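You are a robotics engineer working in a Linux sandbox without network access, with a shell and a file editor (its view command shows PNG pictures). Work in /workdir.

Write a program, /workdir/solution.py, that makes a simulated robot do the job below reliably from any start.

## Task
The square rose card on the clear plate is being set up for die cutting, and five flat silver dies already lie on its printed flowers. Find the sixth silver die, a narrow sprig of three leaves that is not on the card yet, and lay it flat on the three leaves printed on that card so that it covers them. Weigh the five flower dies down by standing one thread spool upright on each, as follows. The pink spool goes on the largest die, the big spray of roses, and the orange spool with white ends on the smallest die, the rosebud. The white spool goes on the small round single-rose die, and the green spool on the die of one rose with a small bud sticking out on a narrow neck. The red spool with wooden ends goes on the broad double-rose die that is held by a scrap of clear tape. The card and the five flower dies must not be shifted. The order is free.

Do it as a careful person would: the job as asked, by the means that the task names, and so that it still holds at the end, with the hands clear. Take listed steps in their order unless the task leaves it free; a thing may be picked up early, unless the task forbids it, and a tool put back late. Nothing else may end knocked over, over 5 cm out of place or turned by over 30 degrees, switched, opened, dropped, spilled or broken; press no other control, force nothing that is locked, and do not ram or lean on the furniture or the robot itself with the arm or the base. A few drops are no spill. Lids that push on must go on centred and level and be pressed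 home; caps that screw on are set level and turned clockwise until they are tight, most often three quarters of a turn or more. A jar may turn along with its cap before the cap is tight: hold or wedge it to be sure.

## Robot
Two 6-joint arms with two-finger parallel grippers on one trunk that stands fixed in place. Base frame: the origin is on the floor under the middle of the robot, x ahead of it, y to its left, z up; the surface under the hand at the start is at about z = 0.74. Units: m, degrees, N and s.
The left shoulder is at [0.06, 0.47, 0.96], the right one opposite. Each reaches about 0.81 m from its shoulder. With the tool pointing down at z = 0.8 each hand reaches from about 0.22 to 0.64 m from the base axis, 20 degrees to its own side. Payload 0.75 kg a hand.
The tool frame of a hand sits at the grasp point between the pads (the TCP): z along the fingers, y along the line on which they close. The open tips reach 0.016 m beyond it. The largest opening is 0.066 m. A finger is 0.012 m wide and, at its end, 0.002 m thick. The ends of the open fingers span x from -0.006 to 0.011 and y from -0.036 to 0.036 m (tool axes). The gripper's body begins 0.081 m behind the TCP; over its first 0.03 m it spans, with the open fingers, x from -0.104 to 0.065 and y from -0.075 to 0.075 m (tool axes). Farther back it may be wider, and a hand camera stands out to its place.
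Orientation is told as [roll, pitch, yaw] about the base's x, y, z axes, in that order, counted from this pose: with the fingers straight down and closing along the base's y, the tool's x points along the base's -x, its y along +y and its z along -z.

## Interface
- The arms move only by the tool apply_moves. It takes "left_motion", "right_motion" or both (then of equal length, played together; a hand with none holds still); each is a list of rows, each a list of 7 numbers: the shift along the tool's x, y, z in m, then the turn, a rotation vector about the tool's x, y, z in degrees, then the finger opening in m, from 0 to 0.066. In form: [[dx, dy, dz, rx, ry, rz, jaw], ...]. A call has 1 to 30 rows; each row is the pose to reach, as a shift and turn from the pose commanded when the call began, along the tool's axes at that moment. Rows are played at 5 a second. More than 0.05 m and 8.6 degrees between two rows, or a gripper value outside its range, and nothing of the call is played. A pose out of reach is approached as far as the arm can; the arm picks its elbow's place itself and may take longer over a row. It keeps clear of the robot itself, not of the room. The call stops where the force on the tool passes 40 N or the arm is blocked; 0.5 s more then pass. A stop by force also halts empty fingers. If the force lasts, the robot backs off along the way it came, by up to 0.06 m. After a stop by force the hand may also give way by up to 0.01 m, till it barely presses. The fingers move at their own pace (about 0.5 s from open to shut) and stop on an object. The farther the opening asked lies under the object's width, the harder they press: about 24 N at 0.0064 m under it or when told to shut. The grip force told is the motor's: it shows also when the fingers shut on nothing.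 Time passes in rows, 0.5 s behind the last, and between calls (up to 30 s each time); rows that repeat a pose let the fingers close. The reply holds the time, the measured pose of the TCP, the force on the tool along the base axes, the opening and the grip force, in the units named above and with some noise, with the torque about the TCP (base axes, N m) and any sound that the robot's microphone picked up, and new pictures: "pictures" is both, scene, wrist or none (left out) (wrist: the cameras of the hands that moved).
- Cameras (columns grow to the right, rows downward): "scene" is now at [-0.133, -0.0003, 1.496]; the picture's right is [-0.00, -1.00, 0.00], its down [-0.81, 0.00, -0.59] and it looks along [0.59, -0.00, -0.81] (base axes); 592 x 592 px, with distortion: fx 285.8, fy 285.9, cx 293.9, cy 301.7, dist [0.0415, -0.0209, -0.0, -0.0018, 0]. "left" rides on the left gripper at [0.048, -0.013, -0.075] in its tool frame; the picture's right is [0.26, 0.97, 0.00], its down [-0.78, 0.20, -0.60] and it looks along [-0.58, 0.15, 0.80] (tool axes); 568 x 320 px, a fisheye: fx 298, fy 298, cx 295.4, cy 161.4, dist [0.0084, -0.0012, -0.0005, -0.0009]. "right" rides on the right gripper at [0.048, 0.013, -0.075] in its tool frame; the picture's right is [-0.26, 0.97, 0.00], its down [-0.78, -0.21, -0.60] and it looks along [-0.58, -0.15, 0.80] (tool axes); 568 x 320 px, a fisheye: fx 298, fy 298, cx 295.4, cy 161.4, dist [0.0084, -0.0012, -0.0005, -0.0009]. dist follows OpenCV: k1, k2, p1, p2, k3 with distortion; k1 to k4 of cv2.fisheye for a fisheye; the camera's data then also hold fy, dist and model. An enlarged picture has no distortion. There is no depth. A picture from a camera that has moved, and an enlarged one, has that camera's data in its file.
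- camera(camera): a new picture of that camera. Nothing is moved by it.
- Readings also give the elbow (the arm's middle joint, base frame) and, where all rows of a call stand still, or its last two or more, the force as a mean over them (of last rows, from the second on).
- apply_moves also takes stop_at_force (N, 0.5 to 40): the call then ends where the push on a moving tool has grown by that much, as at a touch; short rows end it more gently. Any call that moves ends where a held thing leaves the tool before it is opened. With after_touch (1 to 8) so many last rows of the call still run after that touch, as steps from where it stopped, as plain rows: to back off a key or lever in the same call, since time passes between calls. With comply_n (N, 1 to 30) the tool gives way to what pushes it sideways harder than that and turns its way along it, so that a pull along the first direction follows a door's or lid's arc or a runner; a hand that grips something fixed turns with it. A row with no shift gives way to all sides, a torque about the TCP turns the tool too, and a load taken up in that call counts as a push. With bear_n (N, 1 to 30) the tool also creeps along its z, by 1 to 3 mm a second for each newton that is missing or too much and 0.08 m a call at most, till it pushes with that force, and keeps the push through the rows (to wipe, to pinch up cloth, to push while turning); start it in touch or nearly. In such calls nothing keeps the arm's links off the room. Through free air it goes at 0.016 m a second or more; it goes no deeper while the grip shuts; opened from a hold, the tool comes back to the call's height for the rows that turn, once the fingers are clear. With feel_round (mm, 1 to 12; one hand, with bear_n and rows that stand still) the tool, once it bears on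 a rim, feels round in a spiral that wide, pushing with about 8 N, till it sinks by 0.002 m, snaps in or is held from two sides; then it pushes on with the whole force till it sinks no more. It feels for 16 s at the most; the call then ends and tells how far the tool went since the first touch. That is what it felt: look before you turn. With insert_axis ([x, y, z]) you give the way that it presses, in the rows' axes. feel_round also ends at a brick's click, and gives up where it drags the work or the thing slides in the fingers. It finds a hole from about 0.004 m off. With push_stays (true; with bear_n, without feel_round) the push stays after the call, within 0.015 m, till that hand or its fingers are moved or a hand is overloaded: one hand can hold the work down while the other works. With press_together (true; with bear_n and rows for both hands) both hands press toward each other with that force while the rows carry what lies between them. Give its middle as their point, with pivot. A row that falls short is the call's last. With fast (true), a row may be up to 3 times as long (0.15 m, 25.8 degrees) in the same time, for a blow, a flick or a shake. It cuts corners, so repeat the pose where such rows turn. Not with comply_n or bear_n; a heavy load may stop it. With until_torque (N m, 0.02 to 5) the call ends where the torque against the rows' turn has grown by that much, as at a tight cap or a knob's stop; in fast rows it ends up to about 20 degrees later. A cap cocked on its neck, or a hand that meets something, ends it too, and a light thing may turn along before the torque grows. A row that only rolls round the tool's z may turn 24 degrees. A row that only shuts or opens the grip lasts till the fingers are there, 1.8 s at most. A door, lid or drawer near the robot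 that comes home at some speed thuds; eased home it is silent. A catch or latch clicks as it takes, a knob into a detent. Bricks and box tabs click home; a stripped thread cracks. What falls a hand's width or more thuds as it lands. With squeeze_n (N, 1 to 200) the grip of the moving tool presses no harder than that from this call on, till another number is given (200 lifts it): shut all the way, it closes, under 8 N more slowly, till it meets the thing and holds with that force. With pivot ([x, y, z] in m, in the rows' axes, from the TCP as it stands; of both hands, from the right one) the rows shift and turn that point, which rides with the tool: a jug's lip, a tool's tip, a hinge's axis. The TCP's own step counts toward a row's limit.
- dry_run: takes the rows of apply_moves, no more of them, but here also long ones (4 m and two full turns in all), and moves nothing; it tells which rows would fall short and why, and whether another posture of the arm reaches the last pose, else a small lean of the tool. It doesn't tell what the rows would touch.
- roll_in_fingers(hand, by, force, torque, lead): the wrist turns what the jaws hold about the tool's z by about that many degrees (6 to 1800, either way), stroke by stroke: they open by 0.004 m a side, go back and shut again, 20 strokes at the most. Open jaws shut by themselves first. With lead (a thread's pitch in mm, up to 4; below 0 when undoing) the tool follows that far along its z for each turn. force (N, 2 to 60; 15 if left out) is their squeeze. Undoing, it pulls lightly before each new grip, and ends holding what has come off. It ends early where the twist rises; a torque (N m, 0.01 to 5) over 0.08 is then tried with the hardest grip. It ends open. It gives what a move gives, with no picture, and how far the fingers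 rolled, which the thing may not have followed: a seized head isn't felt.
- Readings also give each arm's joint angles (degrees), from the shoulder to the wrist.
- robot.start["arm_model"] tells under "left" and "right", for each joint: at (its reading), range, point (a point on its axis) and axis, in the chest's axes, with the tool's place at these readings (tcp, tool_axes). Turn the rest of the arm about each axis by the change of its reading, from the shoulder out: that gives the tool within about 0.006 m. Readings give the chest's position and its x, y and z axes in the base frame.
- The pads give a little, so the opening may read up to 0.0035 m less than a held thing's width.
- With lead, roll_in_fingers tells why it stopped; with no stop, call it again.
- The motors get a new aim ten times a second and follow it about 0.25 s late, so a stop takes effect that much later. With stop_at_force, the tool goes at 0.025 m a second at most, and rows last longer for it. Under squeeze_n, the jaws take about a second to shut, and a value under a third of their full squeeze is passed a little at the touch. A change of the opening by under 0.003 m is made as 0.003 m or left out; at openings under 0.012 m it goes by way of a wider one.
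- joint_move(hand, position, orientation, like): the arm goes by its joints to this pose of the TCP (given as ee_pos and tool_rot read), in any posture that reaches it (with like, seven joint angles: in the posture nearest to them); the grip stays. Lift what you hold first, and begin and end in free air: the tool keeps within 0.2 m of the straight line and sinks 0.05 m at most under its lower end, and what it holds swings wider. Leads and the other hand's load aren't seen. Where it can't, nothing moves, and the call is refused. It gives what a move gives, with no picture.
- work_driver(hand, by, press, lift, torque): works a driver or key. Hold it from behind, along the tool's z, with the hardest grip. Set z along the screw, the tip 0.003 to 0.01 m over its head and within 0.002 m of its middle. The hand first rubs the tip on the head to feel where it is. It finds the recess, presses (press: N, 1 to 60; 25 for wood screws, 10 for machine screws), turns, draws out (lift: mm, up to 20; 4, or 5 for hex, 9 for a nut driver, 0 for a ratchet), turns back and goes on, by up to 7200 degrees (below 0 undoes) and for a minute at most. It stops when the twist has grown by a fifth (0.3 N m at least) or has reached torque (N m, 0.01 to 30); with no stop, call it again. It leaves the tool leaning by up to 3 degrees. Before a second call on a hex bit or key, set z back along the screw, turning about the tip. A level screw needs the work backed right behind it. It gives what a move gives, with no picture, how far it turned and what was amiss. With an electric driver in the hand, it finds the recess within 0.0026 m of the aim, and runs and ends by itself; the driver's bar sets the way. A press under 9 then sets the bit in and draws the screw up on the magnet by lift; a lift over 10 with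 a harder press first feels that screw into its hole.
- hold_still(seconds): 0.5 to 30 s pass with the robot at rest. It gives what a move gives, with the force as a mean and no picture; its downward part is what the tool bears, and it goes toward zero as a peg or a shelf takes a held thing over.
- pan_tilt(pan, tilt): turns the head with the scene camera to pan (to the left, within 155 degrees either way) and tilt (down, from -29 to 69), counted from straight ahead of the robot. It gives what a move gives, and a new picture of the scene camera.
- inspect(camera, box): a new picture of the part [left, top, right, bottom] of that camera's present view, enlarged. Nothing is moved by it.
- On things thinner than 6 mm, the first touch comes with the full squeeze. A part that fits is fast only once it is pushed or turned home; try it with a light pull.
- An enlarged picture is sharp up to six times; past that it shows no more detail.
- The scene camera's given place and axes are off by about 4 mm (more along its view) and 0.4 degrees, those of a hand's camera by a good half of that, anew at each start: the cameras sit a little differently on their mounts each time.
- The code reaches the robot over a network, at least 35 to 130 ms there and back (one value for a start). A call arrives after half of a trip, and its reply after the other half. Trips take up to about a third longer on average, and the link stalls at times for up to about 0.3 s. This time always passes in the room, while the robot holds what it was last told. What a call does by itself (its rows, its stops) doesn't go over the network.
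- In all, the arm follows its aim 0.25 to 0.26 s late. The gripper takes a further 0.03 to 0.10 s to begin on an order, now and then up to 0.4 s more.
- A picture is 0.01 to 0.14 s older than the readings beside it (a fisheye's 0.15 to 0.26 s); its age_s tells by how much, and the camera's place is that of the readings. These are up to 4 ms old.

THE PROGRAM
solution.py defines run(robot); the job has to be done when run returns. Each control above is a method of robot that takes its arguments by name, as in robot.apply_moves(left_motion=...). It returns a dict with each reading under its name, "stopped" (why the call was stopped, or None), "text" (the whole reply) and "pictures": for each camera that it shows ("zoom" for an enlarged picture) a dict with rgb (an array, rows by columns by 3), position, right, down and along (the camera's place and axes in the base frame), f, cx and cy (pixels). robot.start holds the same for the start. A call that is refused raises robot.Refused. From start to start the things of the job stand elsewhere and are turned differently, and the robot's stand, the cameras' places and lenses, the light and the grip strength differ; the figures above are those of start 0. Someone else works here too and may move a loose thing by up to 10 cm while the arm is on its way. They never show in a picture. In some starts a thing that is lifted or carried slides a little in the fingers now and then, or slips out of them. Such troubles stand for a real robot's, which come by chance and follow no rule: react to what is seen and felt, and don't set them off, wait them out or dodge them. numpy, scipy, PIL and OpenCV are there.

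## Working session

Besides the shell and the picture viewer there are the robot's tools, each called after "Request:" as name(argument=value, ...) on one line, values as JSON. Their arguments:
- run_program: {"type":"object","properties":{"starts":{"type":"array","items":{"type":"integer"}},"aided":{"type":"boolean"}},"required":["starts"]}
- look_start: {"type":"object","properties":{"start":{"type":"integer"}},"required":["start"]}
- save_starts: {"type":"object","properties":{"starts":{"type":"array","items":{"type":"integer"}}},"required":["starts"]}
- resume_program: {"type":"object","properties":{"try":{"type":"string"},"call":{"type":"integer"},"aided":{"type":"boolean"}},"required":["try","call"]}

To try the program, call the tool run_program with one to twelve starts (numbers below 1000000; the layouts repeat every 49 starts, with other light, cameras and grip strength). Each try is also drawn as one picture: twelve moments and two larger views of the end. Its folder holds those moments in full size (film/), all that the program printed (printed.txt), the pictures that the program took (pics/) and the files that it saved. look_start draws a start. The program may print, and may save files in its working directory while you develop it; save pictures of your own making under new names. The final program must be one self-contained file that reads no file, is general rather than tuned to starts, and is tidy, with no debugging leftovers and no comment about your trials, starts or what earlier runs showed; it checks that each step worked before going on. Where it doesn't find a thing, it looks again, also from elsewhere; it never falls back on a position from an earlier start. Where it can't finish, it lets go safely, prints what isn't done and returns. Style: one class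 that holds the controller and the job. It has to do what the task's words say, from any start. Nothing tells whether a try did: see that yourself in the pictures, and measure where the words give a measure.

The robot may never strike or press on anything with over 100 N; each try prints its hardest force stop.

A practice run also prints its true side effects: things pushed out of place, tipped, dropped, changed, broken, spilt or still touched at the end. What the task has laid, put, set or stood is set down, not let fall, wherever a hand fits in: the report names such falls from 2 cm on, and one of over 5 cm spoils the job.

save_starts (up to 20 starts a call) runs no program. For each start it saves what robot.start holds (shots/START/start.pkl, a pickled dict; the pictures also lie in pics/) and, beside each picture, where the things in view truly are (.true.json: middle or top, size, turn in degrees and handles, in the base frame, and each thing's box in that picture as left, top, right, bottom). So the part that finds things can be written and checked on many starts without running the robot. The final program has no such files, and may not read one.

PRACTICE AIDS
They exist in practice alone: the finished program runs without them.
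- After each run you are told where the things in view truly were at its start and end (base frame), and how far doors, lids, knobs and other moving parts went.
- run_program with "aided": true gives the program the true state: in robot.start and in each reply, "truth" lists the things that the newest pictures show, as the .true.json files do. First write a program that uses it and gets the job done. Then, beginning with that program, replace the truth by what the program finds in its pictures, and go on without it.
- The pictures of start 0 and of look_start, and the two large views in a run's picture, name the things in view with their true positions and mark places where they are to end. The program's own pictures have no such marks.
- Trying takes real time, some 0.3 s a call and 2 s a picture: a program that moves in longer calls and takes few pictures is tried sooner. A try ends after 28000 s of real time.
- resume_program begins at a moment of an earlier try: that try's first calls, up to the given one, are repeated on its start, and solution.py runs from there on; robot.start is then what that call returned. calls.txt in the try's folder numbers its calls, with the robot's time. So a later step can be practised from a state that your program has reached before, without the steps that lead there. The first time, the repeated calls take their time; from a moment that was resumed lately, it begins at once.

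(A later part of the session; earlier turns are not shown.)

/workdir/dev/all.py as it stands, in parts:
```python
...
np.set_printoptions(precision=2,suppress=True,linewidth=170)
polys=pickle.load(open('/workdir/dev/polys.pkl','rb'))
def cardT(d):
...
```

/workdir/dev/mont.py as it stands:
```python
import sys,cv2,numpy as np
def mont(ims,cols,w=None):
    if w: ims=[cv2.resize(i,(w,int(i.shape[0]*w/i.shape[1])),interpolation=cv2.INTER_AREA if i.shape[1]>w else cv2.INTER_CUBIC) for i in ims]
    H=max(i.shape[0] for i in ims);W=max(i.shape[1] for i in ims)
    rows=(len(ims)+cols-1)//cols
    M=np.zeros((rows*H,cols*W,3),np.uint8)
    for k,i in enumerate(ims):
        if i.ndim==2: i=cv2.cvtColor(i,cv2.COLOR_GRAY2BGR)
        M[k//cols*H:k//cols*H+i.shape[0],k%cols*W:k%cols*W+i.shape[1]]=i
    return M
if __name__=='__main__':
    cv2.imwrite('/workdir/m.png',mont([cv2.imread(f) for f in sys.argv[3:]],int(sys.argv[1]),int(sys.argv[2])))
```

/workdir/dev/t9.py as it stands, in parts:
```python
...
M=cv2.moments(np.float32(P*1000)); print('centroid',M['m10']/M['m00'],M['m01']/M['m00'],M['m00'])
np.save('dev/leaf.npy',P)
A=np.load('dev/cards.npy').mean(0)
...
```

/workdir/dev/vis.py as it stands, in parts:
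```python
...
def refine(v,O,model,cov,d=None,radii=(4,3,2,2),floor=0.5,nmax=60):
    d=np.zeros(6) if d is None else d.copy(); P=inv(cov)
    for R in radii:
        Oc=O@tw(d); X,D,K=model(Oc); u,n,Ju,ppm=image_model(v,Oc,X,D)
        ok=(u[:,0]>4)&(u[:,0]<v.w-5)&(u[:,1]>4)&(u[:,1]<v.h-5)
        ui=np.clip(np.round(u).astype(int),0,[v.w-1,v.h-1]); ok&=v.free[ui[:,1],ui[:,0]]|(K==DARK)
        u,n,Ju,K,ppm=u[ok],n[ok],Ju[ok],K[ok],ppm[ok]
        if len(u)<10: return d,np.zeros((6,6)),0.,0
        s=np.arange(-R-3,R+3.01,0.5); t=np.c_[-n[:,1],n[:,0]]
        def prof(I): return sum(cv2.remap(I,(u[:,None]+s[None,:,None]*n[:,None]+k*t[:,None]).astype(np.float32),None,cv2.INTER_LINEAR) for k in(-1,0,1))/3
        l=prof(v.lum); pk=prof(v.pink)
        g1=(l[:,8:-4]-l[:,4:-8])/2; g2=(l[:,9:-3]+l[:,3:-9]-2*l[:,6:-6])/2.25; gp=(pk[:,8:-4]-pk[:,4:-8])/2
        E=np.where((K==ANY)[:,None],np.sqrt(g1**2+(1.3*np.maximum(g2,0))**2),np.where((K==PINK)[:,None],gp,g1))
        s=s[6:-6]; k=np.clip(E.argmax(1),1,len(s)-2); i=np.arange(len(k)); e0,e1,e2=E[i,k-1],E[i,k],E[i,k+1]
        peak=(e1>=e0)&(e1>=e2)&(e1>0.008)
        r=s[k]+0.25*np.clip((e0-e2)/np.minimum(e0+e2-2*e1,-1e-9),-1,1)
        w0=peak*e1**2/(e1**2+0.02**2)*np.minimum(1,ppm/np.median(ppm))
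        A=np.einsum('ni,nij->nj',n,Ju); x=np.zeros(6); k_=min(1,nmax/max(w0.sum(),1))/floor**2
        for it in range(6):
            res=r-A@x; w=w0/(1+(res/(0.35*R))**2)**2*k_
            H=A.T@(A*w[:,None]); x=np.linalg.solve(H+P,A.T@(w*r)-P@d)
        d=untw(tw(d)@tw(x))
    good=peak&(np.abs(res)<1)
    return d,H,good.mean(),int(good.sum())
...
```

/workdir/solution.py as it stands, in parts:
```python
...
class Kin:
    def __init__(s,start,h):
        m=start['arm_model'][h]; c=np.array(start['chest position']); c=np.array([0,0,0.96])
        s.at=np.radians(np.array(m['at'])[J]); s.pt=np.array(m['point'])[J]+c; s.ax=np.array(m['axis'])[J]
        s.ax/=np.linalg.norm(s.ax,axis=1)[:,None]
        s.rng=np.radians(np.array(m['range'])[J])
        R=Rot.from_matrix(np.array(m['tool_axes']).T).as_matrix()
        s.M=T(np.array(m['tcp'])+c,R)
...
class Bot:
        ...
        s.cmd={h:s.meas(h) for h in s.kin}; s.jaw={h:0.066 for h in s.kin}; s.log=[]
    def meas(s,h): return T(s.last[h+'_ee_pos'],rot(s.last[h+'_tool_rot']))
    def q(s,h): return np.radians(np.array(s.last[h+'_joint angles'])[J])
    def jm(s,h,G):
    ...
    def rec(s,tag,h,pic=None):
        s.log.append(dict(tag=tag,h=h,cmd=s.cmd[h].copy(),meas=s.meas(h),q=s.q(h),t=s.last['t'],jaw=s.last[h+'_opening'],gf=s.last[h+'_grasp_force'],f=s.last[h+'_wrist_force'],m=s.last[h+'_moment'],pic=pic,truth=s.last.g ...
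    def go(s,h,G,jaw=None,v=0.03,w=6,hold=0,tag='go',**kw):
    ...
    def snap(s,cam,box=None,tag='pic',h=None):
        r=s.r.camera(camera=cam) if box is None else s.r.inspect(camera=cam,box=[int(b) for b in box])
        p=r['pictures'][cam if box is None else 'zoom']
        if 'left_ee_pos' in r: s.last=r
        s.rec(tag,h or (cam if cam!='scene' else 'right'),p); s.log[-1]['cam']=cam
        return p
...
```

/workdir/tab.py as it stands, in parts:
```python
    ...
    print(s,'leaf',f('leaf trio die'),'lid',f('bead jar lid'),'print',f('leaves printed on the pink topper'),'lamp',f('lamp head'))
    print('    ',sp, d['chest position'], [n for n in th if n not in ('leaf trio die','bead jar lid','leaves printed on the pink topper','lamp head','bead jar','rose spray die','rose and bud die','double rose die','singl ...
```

```bash
mkdir -p /workdir/src; cd /workdir; python3 - <<'E'
import pickle,numpy as np,textwrap
polys=pickle.load(open('dev/polys.pkl','rb')); leaf=np.load('dev/leaf.npy')
def fmt(P,ind):
    s=', '.join('%.1f,%.1f'%(x*1000,y*1000) for x,y in P).replace(', ',' ')
    return '\n'.join(ind+l for l in textwrap.wrap(s,100-len(ind)))
o='FLOWER_DIES = {\n'
for n,k in (('rose spray','spray'),('double rose','double'),('single rose','single'),('rose and bud','rosebud'),('rosebud','bud')):
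    o+='    "%s": outline("""\n%s"""),\n'%(n,fmt(polys[k],' '*8))
o+='}\nPRINTED_LEAVES = [\n'
for k in('leaf1','leaf2','leaf3'): o+='    outline("""\n%s"""),\n'%fmt(polys[k],' '*8)
o+=']\nLEAF_DIE = outline("""\n%s""")\n'%fmt(leaf,' '*4)
open('src/20_shapes.py','w').write('\n\n# Outlines in mm: of the flower dies and the print about the card\'s middle, of the leaf die about its own.\n'+o)
E
cat > src/00_head.py <<'E'
"""Lay the leaf die on the card's printed leaves and stand a thread spool on each flower die.

The scene camera finds the things roughly. The hand cameras then fit outline models to the edges
in their pictures, which tells where the fingers truly are and what they hold.
Poses are 4x4 matrices, twists are [shift, rotation vector]; units are m and rad unless named.
"""
from types import SimpleNamespace

import cv2
import numpy as np
from numpy.linalg import inv, norm
from scipy.spatial.transform import Rotation

cv2.setNumThreads(1)
rad = np.radians
E
cat > src/10_geom.py <<'E'


# ---------------------------------------------------------------- geometry

def frame(position, axes=None):
    pose = np.eye(4)
    pose[:3, 3] = position
    if axes is not None:
        pose[:3, :3] = axes
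    return pose


def turn(vector):
    return cv2.Rodrigues(np.asarray(vector, float))[0]


def turn_of(axes):
    return Rotation.from_matrix(axes).as_rotvec()


def twist(six):
    return frame(six[:3], turn(six[3:]))


def twist_of(pose):
    return np.r_[pose[:3, 3], turn_of(pose[:3, :3])]


def nudged(pose, six):
    """The pose shifted, and turned about its own origin, along the base axes."""
    return frame(pose[:3, 3] + six[:3], turn(six[3:]) @ pose[:3, :3])


def gap(goal, pose):
    """The nudge that takes pose to goal."""
    return np.r_[goal[:3, 3] - pose[:3, 3], turn_of(goal[:3, :3] @ pose[:3, :3].T)]


def adjoint(pose):
    axes = pose[:3, :3]
    matrix = np.kron(np.eye(2), axes)
    matrix[:3, 3:] = np.cross(np.eye(3), pose[:3, 3]) @ axes
    return matrix


def apply(pose, points):
    return np.asarray(points) @ pose[:3, :3].T + pose[:3, 3]


def flat(position, yaw=0.0):
    return frame(position, turn([0, 0, yaw]))


def yaw_of(pose):
    return np.arctan2(pose[1, 0], pose[0, 0])


def wrap(angle):
    return (angle + np.pi) % (2 * np.pi) - np.pi


def raised(pose, height):
    return frame(pose[:3, 3] + [0, 0, height], pose[:3, :3])


def spread(shift, angle):
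    """Covariance of a twist from its standard deviations (one or three of each)."""
    return np.diag(np.r_[np.broadcast_to(shift, 3), np.broadcast_to(angle, 3)] ** 2)


FINGERS_DOWN = np.diag([-1.0, 1.0, -1.0])


def hand_pose(point, heading, lean, held=(0, 0, 0)):
    """The tool leaning toward heading, closing level, with its point `held` at `point`."""
    axes = turn([0, 0, heading]) @ turn([0, -lean, 0]) @ FINGERS_DOWN
    return frame(np.asarray(point) - axes @ held, axes)


def outline(text):
    """A counter-clockwise polygon in m from pairs in mm."""
    points = np.array([pair.split(",") for pair in text.split()], float) / 1000
    return points if cv2.contourArea(np.float32(points), True) > 0 else points[::-1]


def centroid(polygon):
    moments = cv2.moments(np.float32(polygon * 1000))
    return np.array([moments["m10"], moments["m01"]]) / moments["m00"] / 1000
E
cat > src/25_const.py <<'E'

TABLE_Z = 0.740
CARD_Z = 0.7457
CARD_HALF = 0.0762
DIE_THICK = 0.0008
LEAF_ON_CARD = flat([0.0384, -0.0555, 0], rad(-0.3))
LID_RADIUS, LID_Z = 0.0255, 0.836
SPOOL_RADIUS, SPOOL_HEIGHT = 0.014, 0.043

# The shut finger's silhouette in the tool frame: outer edge, the tip's two corners, far edge.
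FINGER = np.array([[12.7, 11.5, -4.1], [9.0, 0.15, 17.4], [-1.1, -0.1, 16.7], [-13.6, 3.3, -18.5]]) / 1000
OPEN = 0.066
HANDS = ("left", "right")
JOINTS = [0, 1, 3, 4, 5, 6]
WRIST_TO_TCP = 0.2
WRIST_REACH = 0.594
E
cat > src/30_vision.py <<'E'


# ---------------------------------------------------------------- pictures and outline models
# A model maps the thing's pose in the camera to edge points, their tangents and their kinds.

EDGE, TO_PINK, TO_LIGHT = range(3)


def camera_pose(picture):
    return frame(picture["position"], np.array([picture["right"], picture["down"], picture["along"]]).T)


def pixels(picture, points):
    """Where points given in the camera's frame show in the picture."""
    x, y, z = np.moveaxis(points, -1, 0)
    k = picture.get("dist")
    if picture.get("model") == "fisheye":
        radius = np.maximum(np.hypot(x, y), 1e-9)
        angle = np.arctan2(radius, z)
        scale = angle * np.polyval([*k[::-1], 1], angle ** 2) / radius
        x, y = x * scale, y * scale
    else:
        x, y = x / np.maximum(z, 1e-3), y / np.maximum(z, 1e-3)
        if k is not None:
            r2 = x * x + y * y
            scale = 1 + r2 * (k[0] + r2 * (k[1] + r2 * k[4]))
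            x, y = (x * scale + 2 * k[2] * x * y + k[3] * (r2 + 2 * x * x),
                    y * scale + 2 * k[3] * x * y + k[2] * (r2 + 2 * y * y))
    return np.stack([picture["cx"] + picture["f"] * x, picture["cy"] + picture.get("fy", picture["f"]) * y], -1)


def sample(image, where):
    return cv2.remap(image, np.ascontiguousarray(where, np.float32), None, cv2.INTER_LINEAR)


def make_view(picture, camera):
    """A picture with its camera's pose and the channels in which edges are sought."""
    rgb = cv2.GaussianBlur(picture["rgb"].astype(np.float32), (0, 0), 0.8)
    log = np.log(rgb + 0.08 * np.percentile(rgb.max(2), 85) + 1)
    return SimpleNamespace(picture=picture, camera=camera, rgb=rgb, log=log, light=log.mean(2),
                           pink=(log[..., 0] + log[..., 2]) / 2 - log[..., 1],
                           free=np.ones(rgb.shape[:2], np.uint8), fields={})


def hide(view, points, margin=3):
    """Leave out of the view whatever the hull of these world points covers."""
    local = apply(inv(view.camera), points)
    if local[:, 2].min() > 0.005:
        hull = cv2.convexHull(np.int32(np.clip(pixels(view.picture, local), -9999, 9999)))
        cv2.fillConvexPoly(view.free, hull, 0)
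        cv2.polylines(view.free, [hull], True, 0, 2 * margin + 1)
        view.fields.clear()


def edge_field(view, kind, blur):
    """Edge directions (doubled where the side does not matter), spread over `blur` pixels."""
    if (kind, blur) not in view.fields:
        if blur:
            field = cv2.GaussianBlur(edge_field(view, kind, 0), (0, 0), blur) * np.hypot(blur, 1.2) / 1.2
        else:
            image = cv2.GaussianBlur(view.pink, (0, 0), 0.8) if kind == TO_PINK else view.light
            gx, gy = (cv2.Sobel(image, cv2.CV_32F, *d, scale=1 / 8) for d in ((1, 0), (0, 1)))
            power = gx * gx + gy * gy
            if kind == EDGE:
                field = np.dstack([gx * gx - gy * gy, 2 * gx * gy]) * (view.free / (power + 0.02 ** 2))[..., None]
            else:
                field = np.dstack([gx, gy]) * (view.free * np.sqrt(power) / (power + 0.04 ** 2))[..., None]
        view.fields[kind, blur] = field.astype(np.float32)
    return view.fields[kind, blur]


def project_edges(view, pose, points, tangents):
    """Pixels, unit normals and pixels per metre of edge points of a thing at `pose` in the camera."""
    local = apply(pose, points)
    where = pixels(view.picture, local)
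    along = (pixels(view.picture, local + 1e-4 * tangents @ pose[:3, :3].T) - where) / 1e-4
    scale = np.maximum(norm(along, axis=-1), 1e-6)
    return where, np.stack([along[..., 1], -along[..., 0]], -1) / scale[..., None], scale


def pixel_jacobian(view, pose, points, where):
    return np.stack([(pixels(view.picture, apply(pose @ twist(step), points)) - where) / 1e-4
                     for step in 1e-4 * np.eye(6)], -1)


def edge_score(view, where, normals, kinds, blur):
    """Mean agreement with the picture's edges of each row of placed edge points."""
    doubled = np.stack([normals[..., 0] ** 2 - normals[..., 1] ** 2, 2 * normals[..., 0] * normals[..., 1]], -1)
    total = 0
    for kind in set(kinds):
        chosen = kinds == kind
        wanted = (doubled if kind == EDGE else normals)[..., chosen, :]
        total = total + (sample(edge_field(view, kind, blur), where[:, chosen]) * wanted).sum((1, 2))
    return total / len(kinds)


def is_free(view, where, border=4):
    height, width = view.free.shape
    inside = np.all((where > border) & (where < [width - 1 - border, height - 1 - border]), -1)
    column, row = np.clip(np.round(where), 0, [width - 1, height - 1]).astype(int).T
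    return inside & (view.free[row, column] > 0)


def search(view, pose, model, cov, count=300, tries=900):
    """The twist within `cov` that best lays the model on the edges, by sampling from coarse to fine."""
    random = np.random.default_rng(0)
    points, tangents, kinds = model(pose)
    where, _, scale = project_edges(view, pose, points, tangents)
    weight = np.minimum(scale, 2 * np.median(scale)) * np.where(is_free(view, where, -10), 1, 0.02)
    chosen = np.searchsorted(np.cumsum(weight) / weight.sum(), (np.arange(count) + 0.5) / count)
    points, tangents, kinds = points[chosen], tangents[chosen], kinds[chosen]
    mean, scatter, precision = np.zeros(6), cov, inv(cov)
    for blur in (8, 6, 4, 3, 2, 1.3):
        anchor = mean
        where, normals, _ = project_edges(view, pose @ twist(anchor), points, tangents)
        slope = pixel_jacobian(view, pose @ twist(anchor), points, where).reshape(-1, 6)
        for _ in range(2):
            guesses = random.standard_normal((tries, 6)) @ np.linalg.cholesky(scatter).T + mean
            guesses[0] = mean
            placed = where + ((guesses - anchor) @ slope.T).reshape(tries, -1, 2)
            score = 400 * edge_score(view, placed, normals, kinds, blur) - (guesses @ precision * guesses).sum(1)
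            best = guesses[np.argsort(-score)[:tries // 25]]
            mean, scatter = best[:tries // 80].mean(0), 1.6 * np.cov(best.T) + 0.06 * scatter
    return mean


def nearest_edges(view, where, normals, kinds, reach):
    """Offset along each normal to the strongest edge within reach, and that edge's strength."""
    steps = np.arange(-reach - 3, reach + 3.01, 0.5)
    line = where[:, None] + steps[None, :, None] * normals[:, None]
    side = np.c_[-normals[:, 1], normals[:, 0]][:, None]
    light, pink = (sum(sample(image, line + k * side) for k in (-1, 0, 1)) / 3 for image in (view.light, view.pink))
    rise = (light[:, 8:-4] - light[:, 4:-8]) / 2
    groove = np.maximum(light[:, 9:-3] + light[:, 3:-9] - 2 * light[:, 6:-6], 0) * 0.58
    strength = np.choose(kinds[:, None], [np.hypot(rise, groove), (pink[:, 8:-4] - pink[:, 4:-8]) / 2, rise])
    peak = np.clip(strength.argmax(1), 1, strength.shape[1] - 2)
    before, at, after = (strength[np.arange(len(peak)), peak + k] for k in (-1, 0, 1))
    offset = steps[6:-6][peak] + 0.25 * np.clip((before - after) / np.minimum(before + after - 2 * at, -1e-9), -1, 1)
    return offset, np.where((at >= before) & (at >= after) & (at > 0.008), at, 0)


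def fit(view, guess, model, cov, seek=True):
    """Fit a model whose world pose is about `guess`, within the covariance `cov` of its own twist.

    Gives the pose, the twist to it, the picture's information on that twist, and the share and
    number of visible edge points that lie on an edge.
    """
    start, precision = inv(view.camera) @ guess, inv(cov)
    shift = search(view, start, model, cov) if seek else np.zeros(6)
    for reach in (4, 3, 2, 2):
        pose = start @ twist(shift)
        points, tangents, kinds = model(pose)
        where, normals, scale = project_edges(view, pose, points, tangents)
        seen = is_free(view, where)
        if seen.sum() < 10:
            return SimpleNamespace(pose=guess, twist=np.zeros(6), info=np.zeros((6, 6)), share=0.0, count=0)
        points, kinds, where, normals, scale = (a[seen] for a in (points, kinds, where, normals, scale))
        offset, strength = nearest_edges(view, where, normals, kinds, reach)
        slope = np.einsum("ni,nij->nj", normals, pixel_jacobian(view, pose, points, where))
        trust = strength ** 2 / (strength ** 2 + 0.02 ** 2) * np.minimum(1, scale / np.median(scale))
        trust *= min(1, 60 / max(trust.sum(), 1)) / 0.5 ** 2
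        step = np.zeros(6)
        for _ in range(6):
            miss = offset - slope @ step
            weight = trust / (1 + (miss / (0.35 * reach)) ** 2) ** 2
            info = slope.T @ (slope * weight[:, None])
            step = np.linalg.solve(info + precision, slope.T @ (weight * offset) - precision @ shift)
        shift = twist_of(twist(shift) @ twist(step))
    good = (strength > 0) & (np.abs(miss) < 1)
    return SimpleNamespace(pose=guess @ twist(shift), twist=shift, info=info, share=good.mean(), count=good.sum())


def plate_model(parts, spacing):
    """Flat shapes given as (polygon, kind, thickness). An edge that faces the camera shows its wall."""
    rows = []
    for polygon, kind, thickness in parts:
        for a, b in zip(polygon, np.roll(polygon, -1, 0)):
            count = max(1, round(norm(b - a) / spacing))
            rows += [[*(a + (b - a) * (k + 0.5) / count), thickness, *((a - b) / norm(b - a)), 0, kind]
                     for k in range(count)]
    points, tangents, kinds = np.split(np.array(rows), [3, 6], 1)

    def model(pose):
        facing = np.cross(tangents, inv(pose)[:3, 3] - points)[:, 2] > 0
        return points * np.where(facing[:, None], [1, 1, 0.5], 1), tangents, kinds.ravel().astype(int)
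    return model


def circle(radius, count=48):
    angle = (np.arange(count) + 0.5) * 2 * np.pi / count
    return radius * np.c_[np.cos(angle), np.sin(angle)]


def finger_corners(opening, side):
    return (FINGER + [0, opening / 2, 0]) * [1, side, 1]


def finger_model(opening):
    points, tangents = [], []
    for side in (-1, 1):
        corners = finger_corners(opening, side)
        for a, b, count, end in zip(corners, corners[1:], (14, 8, 20), (0.06, 0.15, 0.06)):
            points.append(np.linspace(a + end * (b - a), b - end * (b - a), count))
            tangents.append(np.tile(side * (a - b) / norm(b - a), (count, 1)))
    points, tangents = np.vstack(points), np.vstack(tangents)
    return lambda pose: (points, tangents, np.full(len(points), TO_LIGHT))


CARD_BORDER = CARD_HALF * np.array([[1, 1], [-1, 1], [-1, -1], [1, -1]])
CARD_PARTS = [(CARD_BORDER, TO_PINK, 0)] + [(die, EDGE, DIE_THICK) for die in FLOWER_DIES.values()]
CARD_MODEL = plate_model(CARD_PARTS + [(leaf, EDGE, 0) for leaf in PRINTED_LEAVES], 0.0015)
LEAF_MODEL = plate_model([(LEAF_DIE, EDGE, DIE_THICK)], 0.0007)
LID_MODEL = plate_model([(circle(LID_RADIUS, 120), EDGE, 0)], 0.002)
E
cat > src/50_ctrl.py <<'E'


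class Trouble(Exception):
    """A step did not work."""


class DieSetter:
    """The arms' controller and the job."""

    def __init__(self, robot):
        self.robot = robot
        self.readings = robot.start
        self.arms = {hand: self.make_arm(hand) for hand in HANDS}
        self.card = None

    # ------------------------------------------------------------ arm model

    def make_arm(self, hand):
        start = self.robot.start
        model = start["arm_model"][hand]
        chest = frame(start["chest position"], np.array(start["chest axes"]).T)
        axes = np.array(model["axis"])[JOINTS] @ chest[:3, :3].T
        tool = chest @ frame(model["tcp"], Rotation.from_matrix(np.array(model["tool_axes"]).T).as_matrix())
        points = apply(chest, np.array(model["point"])[JOINTS])
        # How the tool lies off its reading: joint zeros, wrist sag, tool twist, base twist, a local rest.
        deviations = np.r_[0.012, 0.003, 0.01, 0.03, 0.028, 0.02, 0.033, [0.0025] * 3, [0.003] * 3,
                           0.008, 0.008, 0.003, [0.01] * 3, [0.0014] * 3, [0.003] * 3]
        return SimpleNamespace(
            zero=rad(model["at"])[JOINTS], limits=rad(model["range"])[JOINTS], points=points,
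            axes=axes / norm(axes, axis=1, keepdims=True), tool=tool, shoulder=points[1],
            command=self.read_pose(hand), opening=OPEN, band=np.zeros((2, 6)),
            mount=inv(self.read_pose(hand)) @ camera_pose(start["pictures"][hand]),
            error=np.zeros(25), cov=np.diag(deviations ** 2), local=np.diag(deviations[19:] ** 2),
            fixed_at=rad(model["at"])[JOINTS])

    def forward(self, hand, joints):
        """The tool's pose as it would be read at these joint angles, and its Jacobian."""
        arm, pose, axes, points = self.arms[hand], np.eye(4), [], []
        for axis, point, angle in zip(arm.axes, arm.points, joints - arm.zero):
            axes.append(pose[:3, :3] @ axis)
            points.append(apply(pose, point))
            rotation = turn(axis * angle)
            pose = pose @ frame(point - rotation @ point, rotation)
        pose = pose @ arm.tool
        return pose, np.vstack([np.cross(axes, pose[:3, 3] - np.array(points)).T, np.transpose(axes)])

    def error_terms(self, hand, joints):
        """The read pose, its Jacobian, and the map from the error's parameters to the tool's true nudge."""
        pose, jacobian = self.forward(hand, joints)
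        kept = np.exp(-0.5 * (norm(joints - self.arms[hand].fixed_at) / 0.3) ** 2)
        terms = np.c_[jacobian, -jacobian[:, 4] * jacobian[2, 4], np.kron(np.eye(2), pose[:3, :3]),
                      adjoint(frame([0.5, 0, TABLE_Z] - pose[:3, 3])), kept * np.eye(6)]
        return pose, jacobian, terms

    def solve(self, hand, goal, joints, true=True):
        """Joint angles near `joints` that truly give the goal (or read as it); None if out of reach."""
        arm, weights = self.arms[hand], np.repeat([1, WRIST_TO_TCP], 3)
        for _ in range(30):
            pose, jacobian, terms = self.error_terms(hand, joints)
            miss = gap(goal, nudged(pose, terms @ arm.error * true)) * weights
            if norm(miss) < 2e-5:
                return joints
            jacobian = jacobian * weights[:, None]
            step = np.linalg.solve(jacobian.T @ jacobian + 1e-5 * np.eye(6), jacobian.T @ miss)
            joints = np.clip(joints + step * min(1, 0.4 / np.abs(step).max()), *arm.limits.T)
            joints[2] = max(joints[2], rad(16))
        return None

    def read_pose(self, hand):
        axes = Rotation.from_euler("xyz", self.readings[hand + "_tool_rot"], degrees=True).as_matrix()
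        return frame(self.readings[hand + "_ee_pos"], axes @ FINGERS_DOWN)

    def joints(self, hand):
        coarse = rad(self.readings[hand + "_joint angles"])[JOINTS]
        fine = self.solve(hand, self.read_pose(hand), coarse, true=False)
        return coarse if fine is None else fine

    def tool(self, hand):
        """The best estimate of where the tool truly is."""
        return nudged(self.read_pose(hand), self.error_terms(hand, self.joints(hand))[2] @ self.arms[hand].error)

    def least_lean(self, hand, point, heading=None):
        """How far the tool must lean for the wrist to be within reach."""
        out = np.asarray(point) - self.arms[hand].shoulder
        heading = np.arctan2(out[1], out[0]) if heading is None else heading
        leans = rad(np.arange(0, 91))
        fingers = np.c_[np.sin(leans) * np.cos(heading), np.sin(leans) * np.sin(heading), -np.cos(leans)]
        reached = norm(out - WRIST_TO_TCP * fingers, axis=1) < WRIST_REACH
        return leans[reached.argmax()] if reached.any() else np.pi / 2

    def outward(self, hand, point):
        out = np.asarray(point)[:2] - self.arms[hand].shoulder[:2]
        return np.arctan2(out[1], out[0])

    # ------------------------------------------------------------ moving

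    def friction_band(self, hand, joints):
        """How far a joint's aim must lie from it to keep it moving backward (row 0) or forward (row 1)."""
        pose = self.forward(hand, joints)[0]
        lever = norm((pose[:3, 3] - WRIST_TO_TCP * pose[:3, 2] - self.arms[hand].shoulder)[:2]) - 0.38
        return rad([[-0.19, -2.2 - 3.6 * lever, -0.95, -0.15, -0.32, -0.19],
                    [0.19, 0.05 - 2.7 * lever, 0.12, 0.15, 0.28, 0.26]]) + self.arms[hand].band

    def play(self, hand, aims, **options):
        """Send poses as rows, in as many calls as they need."""
        arm = self.arms[hand]
        poses, last = [], arm.command
        for aim in aims:
            step = gap(aim, last)
            count = int(max(norm(step[:3]) / 0.045, norm(step[3:]) / rad(8))) + 1
            poses += [nudged(last, step * (k + 1) / count) for k in range(count)]
            last = aim
        for first in range(0, len(poses), 30):
            steps = [twist_of(inv(arm.command) @ pose) for pose in poses[first:first + 30]]
            rows = [[*map(float, step[:3]), *map(float, np.degrees(step[3:])), arm.opening] for step in steps]
            self.readings = self.robot.apply_moves(**{hand + "_motion": rows}, **options)
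            arm.command = poses[first:first + 30][-1]
            if self.readings["stopped"]:
                arm.command = self.read_pose(hand)
                raise Trouble(f"the {hand} arm was stopped: {self.readings['stopped']}")

    def move(self, hand, *goals, speed=0.12, rest=1):
        """Take the tool through true poses in straight lines, aiming past each joint's sag and friction."""
        arm = self.arms[hand]
        joints = began = self.joints(hand)
        aimed = self.solve(hand, arm.command, joints, true=False)
        lead = (joints if aimed is None else aimed) - joints
        here, path = self.tool(hand), []
        for goal in goals:
            step = gap(goal, here)
            count = int(max(norm(step[:3]), norm(step[3:]) * 0.2) / (speed * 0.2)) + 1
            shares = np.arange(1, count + 1) / count
            if goal is goals[-1] and count > 1:
                shares = 1 - np.linspace(1, 0, count + 3)[1:] ** 1.6
            for share in shares:
                joints = self.solve(hand, nudged(here, step * share), joints)
                if joints is None:
                    raise Trouble(f"the {hand} arm cannot reach {np.round(goal[:3, 3], 3)}")
                path.append(joints)
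            here = goal
        aims, last = [], began
        for joints in path:
            moving = np.abs(joints - last) > rad(0.03)
            side = (joints > last).astype(int)
            lead = np.where(moving, self.friction_band(hand, joints)[side, range(6)], lead)
            if not aims:
                aims.append(self.forward(hand, last + lead)[0])
            aims.append(self.forward(hand, joints + lead)[0])
            last = np.where(moving, joints, last)
        self.play(hand, aims + aims[-1:] * rest)

    def grip(self, hand, opening, rows=4, **options):
        self.arms[hand].opening = float(opening)
        self.play(hand, [self.arms[hand].command] * rows, **options)
        return self.readings[hand + "_opening"]

    # ------------------------------------------------------------ seeing

    def zoom(self, camera, point, size, pose):
        """An enlarged picture, `size` pixels wide, round a world point; `pose` is the camera's."""
        picture = self.robot.start["pictures"][camera]
        height, width = picture["rgb"].shape[:2]
        size = int(min(size, height))
        corner = np.clip(pixels(picture, apply(inv(pose), point)) - size / 2, 0, [width - size, height - size])
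        left, top = map(int, corner)
        return self.robot.inspect(camera=camera, box=[left, top, left + size, top + size])

    def hand_view(self, hand, point=None, size=200, fingers=False):
        """A new picture of the hand's camera, enlarged round a point if one is given."""
        arm = self.arms[hand]
        if point is None:
            reply = self.robot.camera(camera=hand)
        else:
            reply = self.zoom(hand, point, size, self.tool(hand) @ arm.mount)
        self.readings = reply
        tool = self.tool(hand)
        view = make_view(next(iter(reply["pictures"].values())), tool @ arm.mount)
        for side in () if fingers else (-1, 1):
            outer, near, far, back = finger_corners(self.readings[hand + "_opening"], side)
            wedge = [near, far, near + 3 * (outer - near), far + 1.9 * (back - far), [0.0, side * 0.07, -0.04]]
            hide(view, apply(tool, wedge), 3 if point is None else 6)
        return view

    def find_mount(self, hand):
        """Measure where the camera sits from how it sees its own fingers."""
        arm, total, shift = self.arms[hand], np.zeros((6, 6)), np.zeros(6)
        cov = spread(0.004, 0.004)
        for opening in (0.03, OPEN):
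            self.grip(hand, opening)
            view = self.hand_view(hand, fingers=True)
            found = fit(view, self.tool(hand), finger_model(self.readings[hand + "_opening"]), cov)
            if found.share > 0.6:
                total += found.info + inv(cov)
                shift += (found.info + inv(cov)) @ found.twist
        if not total.any():
            raise Trouble(f"the {hand} camera does not see its fingers")
        arm.mount = inv(twist(np.linalg.solve(total, shift))) @ arm.mount

    def fix_on_card(self, hand, view, model=CARD_MODEL):
        """Correct the arm's error model, and the view's camera pose, by the card in the view."""
        arm, joints = self.arms[hand], self.joints(hand)
        kept = np.exp(-0.5 * (norm(joints - arm.fixed_at) / 0.3) ** 2)
        fade = np.r_[np.ones(19), np.full(6, kept)]
        arm.error, arm.cov, arm.fixed_at = arm.error * fade, arm.cov * np.outer(fade, fade), joints
        arm.cov[19:, 19:] += (1 - kept ** 2) * arm.local + spread(0.0002, 0.001)
        terms = -adjoint(inv(self.card) @ frame(self.tool(hand)[:3, 3])) @ self.error_terms(hand, joints)[2]
        terms = -terms
        cov = 3 * terms @ arm.cov @ terms.T
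        found = fit(view, self.card, model, cov)
        if found.share < 0.5 or found.count < 80:
            return False
        arm.cov = inv(inv(arm.cov) + terms.T @ found.info @ terms)
        arm.error = arm.error - arm.cov @ terms.T @ (found.info + inv(cov)) @ found.twist
        view.camera = self.tool(hand) @ arm.mount
        return True
E
python3 - <<'E'
s=open('/workdir/src/50_ctrl.py').read()
s=s.replace("        terms = -adjoint(inv(self.card)","        terms = adjoint(inv(self.card)").replace("        terms = -terms\n","")
open('/workdir/src/50_ctrl.py','w').write(s)
E
cat > dev/dbg.py <<'E'


import pickle, time
np.set_printoptions(precision=2, suppress=True, linewidth=170)
_fit = fit
SHOTS = []
def fit(view, guess, model, cov, seek=True):
    t0 = time.process_time(); r = _fit(view, guess, model, cov, seek)
    name = {id(CARD_MODEL): 'card', id(LEAF_MODEL): 'leaf', id(LID_MODEL): 'lid'}.get(id(model), 'other')
    O = inv(view.camera) @ r.pose
    SHOTS.append(dict(name=name, pic=view.picture, camera=view.camera.copy(), guess=guess, cov=cov, pose=r.pose, free=view.free.copy(), uv=pixels(view.picture, apply(O, model(O)[0])), share=r.share))
    sd = np.sqrt(np.diag(inv(r.info + inv(cov))))
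    print('   fit#%d %s share %.2f n %d d' % (len(SHOTS) - 1, name, r.share, r.count), r.twist[:3] * 1000, np.degrees(r.twist[3:]), 'sd', sd[:3] * 1000, 'at', r.pose[:3, 3] * 1000, 'yaw %.1f' % np.degrees(yaw_of(r.pose)), '%.2fs' % (time.process_time() - t0))
    return r
def dump():
    pickle.dump(SHOTS, open('shots.pkl', 'wb'))
def true_of(reply, name):
    return [t for t in reply.get('truth', []) if t['name'].startswith(name)]
E
cat > dev/e4.py <<'E'
def run(robot):
    j=DieSetter(robot); h='right'
    def rep(tag,G):
        e=gap(G,j.tool(h)); t=true_of(j.readings,'leaf trio')
        print(tag,'t',j.readings['t'],'miss',e[:3]*1000,np.degrees(e[3:]),'jaw',j.readings[h+'_opening'],[(x['centre'],x['yaw'],x['tilt']) for x in t])
    def go(tag,G,n=1,**k):
        for i in range(n): j.move(h,G,**k); rep(tag,G)
    try:
        pr=np.array(true_of(robot.start,'leaves')[0]['top']); c=pr+[-0.0364,0.0568,0]; c[2]=CARD_Z
        j.card=flat(c,rad(-2)); leaf=flat([pr[0]-0.004,pr[1]-0.195,LID_Z])
        j.move('left',hand_pose([0.3,0.35,1.0],0,0),speed=0.2)
        p=c+[-0.07,-0.07,0.13]; go('view',hand_pose(p,rad(45),j.least_lean(h,p)),speed=0.2)
        j.find_mount(h); j.fix_on_card(h,j.hand_view(h))
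        p=c+[-0.03,-0.1,0.1]; go('view',hand_pose(p,rad(55),max(rad(15),j.least_lean(h,p))),2); j.fix_on_card(h,j.hand_view(h))
        TIP=FINGER[1]*[1,0,1]
        def see(leaf,s=0.004,y=0.03,size=200):
            v=j.hand_view(h,leaf[:3,3],size); r=fit(v,leaf,LEAF_MODEL,spread(s,[0.004,0.004,y])); return flat(r.pose[:3,3],yaw_of(r.pose)),v
        j.move(h,raised(j.tool(h),0.06))
        far=np.array([0.0318,0.0182,0]); ax=np.array([np.cos(rad(28)),np.sin(rad(28)),0]); lean=max(rad(8),j.least_lean(h,apply(leaf,far+0.01*ax)+[0,0,0.03],rad(28)))
        def pusher(d,z): return hand_pose(apply(leaf,far+d*ax)+[0,0,z],yaw_of(leaf)+rad(28),lean,TIP)
        go('above',pusher(-0.005,0.04)); leaf,v=see(leaf)
        lid=fit(v,leaf@frame([-0.001,0.001,0]),LID_MODEL,spread([0.003,0.003,0.0002],0.002)).pose
        j.grip(h,0.004,6)
        go('near',pusher(0.007,0.012),2); leaf,v=see(leaf,0.002)
        go('down',pusher(0.006,-0.003),3,speed=0.03); leaf,v=see(leaf,0.002)
        go('down',pusher(0.005,-0.003),1,speed=0.03)
        go('push',pusher(-0.008,-0.003),2,speed=0.015)
        G=pusher(-0.004,0.03); leaf=leaf@frame(-0.009*ax); leaf,v=see(leaf,0.003,0.1)
        go('up',G,speed=0.05); leaf,v=see(leaf,0.002,0.05)
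        pinch=np.array([-0.0219,-0.0104,0.0004]); goal=j.card@LEAF_ON_CARD
        lean=max(rad(15),j.least_lean(h,apply(goal,pinch)+[0,0,0.02],yaw_of(goal)+rad(45.9))+rad(2)); print('lean',np.degrees(lean))
        back=np.array([np.cos(rad(45.9)),np.sin(rad(45.9)),0])
        def pincher(z,hh=0.003): return hand_pose(apply(leaf,pinch-0.003*back)+[0,0,z-hh],yaw_of(leaf)+rad(45.9),lean,TIP)
        j.grip(h,0.03)
        go('over',pincher(0.02),1); leaf,v=see(leaf,0.002)
        go('over',pincher(0.008),2,speed=0.04); leaf,v=see(leaf,0.002)
        go('at',pincher(0),2,speed=0.02); leaf,v=see(leaf,0.001); go('at',pincher(0),1,speed=0.02)
        j.grip(h,0.02); j.grip(h,0,8,squeeze_n=10); rep('shut',pincher(0)); print(j.readings['right_grasp_force'])
        held=inv(j.tool(h))@leaf; leaf,v=see(leaf,0.001)
        go('lift',pincher(0.03),speed=0.04)
        v=j.hand_view(h,(j.tool(h)@held)[:3,3],200); r=fit(v,j.tool(h)@held,LEAF_MODEL,spread(0.001,[0.03,0.03,0.03])); rep('held',j.tool(h))
        robot.inspect(camera='scene',box=[310,200,410,300])
        j.grip(h,0,25); rep('later',j.tool(h))
    finally: dump()
E
cat > build.sh <<'E'
#!/bin/bash
cd /workdir; cat src/*.py "$@" > solution.py; python3 -m py_compile solution.py
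E
chmod +x build.sh; ./build.sh dev/dbg.py dev/e4.py
cat > dev/show.py <<'E'
import sys,pickle,cv2,numpy as np
sys.path.insert(0,'/workdir/dev')
from mont import mont
def draw(s):
    im=s['pic']['rgb'][...,::-1].copy(); im=(255*(im/255.)**0.8).astype(np.uint8)
    im[s['free']==0,0]=90
    for u in s['uv'][::1 if s['name']!='card' else 2]:
        if np.abs(u).max()<3000: cv2.circle(im,tuple(np.int32(u*16)),8,(0,255,0),-1,cv2.LINE_AA,4)
    return im
if __name__=='__main__':
    S=pickle.load(open(sys.argv[1]+'/shots.pkl','rb')); ims=[]
    for i in sys.argv[4:]:
        im=draw(S[int(i)]); cv2.putText(im,i,(4,20),0,0.7,(0,255,255),2); ims.append(im)
    cv2.imwrite('/workdir/m.png',mont(ims,int(sys.argv[2]),int(sys.argv[3])))
E
```

```text
(no output)
```

Request:
run_program(starts=[0], aided=true)

```text
start 0: the program crashed; ended at 7 s after 4 calls; force stops 0; side effects: none; picture: runs/009_start0/film.png
truly, at the start (base frame, m): leaf trio die middle [0.521, -0.251, 0.837], turned -90.0 degrees; leaves printed on the pink topper top [0.525, -0.056, 0.746], turned -92.0 degrees; thread spool middle [0.334, 0.247, 0.762], turned 1.0 degrees; rose spray die middle [0.47, 0.021, 0.746], turned -92.0 degrees; thread spool middle [0.329, -0.163, 0.762], turned -43.0 degrees; rose and bud die middle [0.444, -0.038, 0.746], turned -92.0 degrees; thread spool middle [0.329, 0.17, 0.762], turned 46.0 degrees; double rose die middle [0.528, 0.043, 0.746], turned -92.0 degrees; thread spool middle [0.403, 0.25, 0.762], turned 99.0 degrees; single rose die middle [0.54, -0.014, 0.746], turned -92.0 degrees; thread spool middle [0.296, -0.067, 0.762], turned 156.0 degrees; rosebud die middle [0.492, -0.048, 0.746], turned -92.0 degrees; bead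 jar lid middle [0.52, -0.25, 0.829], turned -90.0 degrees; lamp head middle [0.627, 0.163, 1.196], turned to -0.0 degrees (shut 0.0, open 60.0); bead jar middle [0.52, -0.25, 0.786], turned -90.0 degrees; brown non-stick liner middle [0.474, 0.034, 0.74], turned -90.0 degrees
truly, at the end (base frame, m): leaf trio die middle [0.521, -0.251, 0.837], turned -90.0 degrees; thread spool middle [0.334, 0.247, 0.762], turned 1.0 degrees; rose spray die middle [0.47, 0.021, 0.746], turned -92.0 degrees; thread spool middle [0.329, -0.163, 0.762], turned -43.0 degrees; rose and bud die middle [0.444, -0.038, 0.746], turned -92.0 degrees; thread spool middle [0.329, 0.17, 0.762], turned 46.0 degrees; double rose die middle [0.528, 0.043, 0.746], turned -92.0 degrees; thread spool middle [0.403, 0.25, 0.762], turned 99.0 degrees; single rose die middle [0.54, -0.014, 0.746], turned -92.0 degrees; thread spool middle [0.296, -0.067, 0.762], turned 156.0 degrees; rosebud die middle [0.492, -0.048, 0.746], turned -92.0 degrees; scored cutting plate middle [0.468, 0.001, 0.744], turned -91.0 degrees; pink rose topper card middle [0.489, 0.001, 0.746], turned -92.0 degrees; brown non-stick liner middle [0.474, 0.034, 0.74], turned -90.0 degrees; pink silicone mat middle [0.508, 0.012, 0.741], turned -90.0 degrees; bead jar lid middle [0.52, -0.25, 0.829], turned -90.0 degrees
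truly, parts that move: lamp head turns from 0 (shut) to 60 (open) degrees: -0 at the start, -0 to -0 on the way, -0 at the end
view t 5.4 miss [ -3.1  -3.2 -10.2] [-1.27  0.99  0.2 ] jaw 0.066 [([0.521, -0.251, 0.837], -90.0, 0)]
Traceback (most recent call last):
  File "solution.py", line 630, in run
    j.find_mount(h); j.fix_on_card(h,j.hand_view(h))
    ~~~~~~~~~~~~^^^
  File "solution.py", line 575, in find_mount
    view = self.hand_view(hand, fingers=True)
  File "solution.py", line 561, in hand_view
    tool = self.tool(hand)
  File "solution.py", line 465, in tool
    return nudged(self.read_pose(hand), self.error_terms(hand, self.joints(hand))[2] @ self.arms[hand].error)
                  ~~~~~~~~~~~~~~^^^^^^
  File "solution.py", line 455, in read_pose
    axes = Rotation.from_euler("xyz", self.readings[hand + "_tool_rot"], degrees=True).as_matrix()
                                      ~~~~~~~~~~~~~^^^^^^^^^^^^^^^^^^^^
KeyError: 'right_tool_rot'
```

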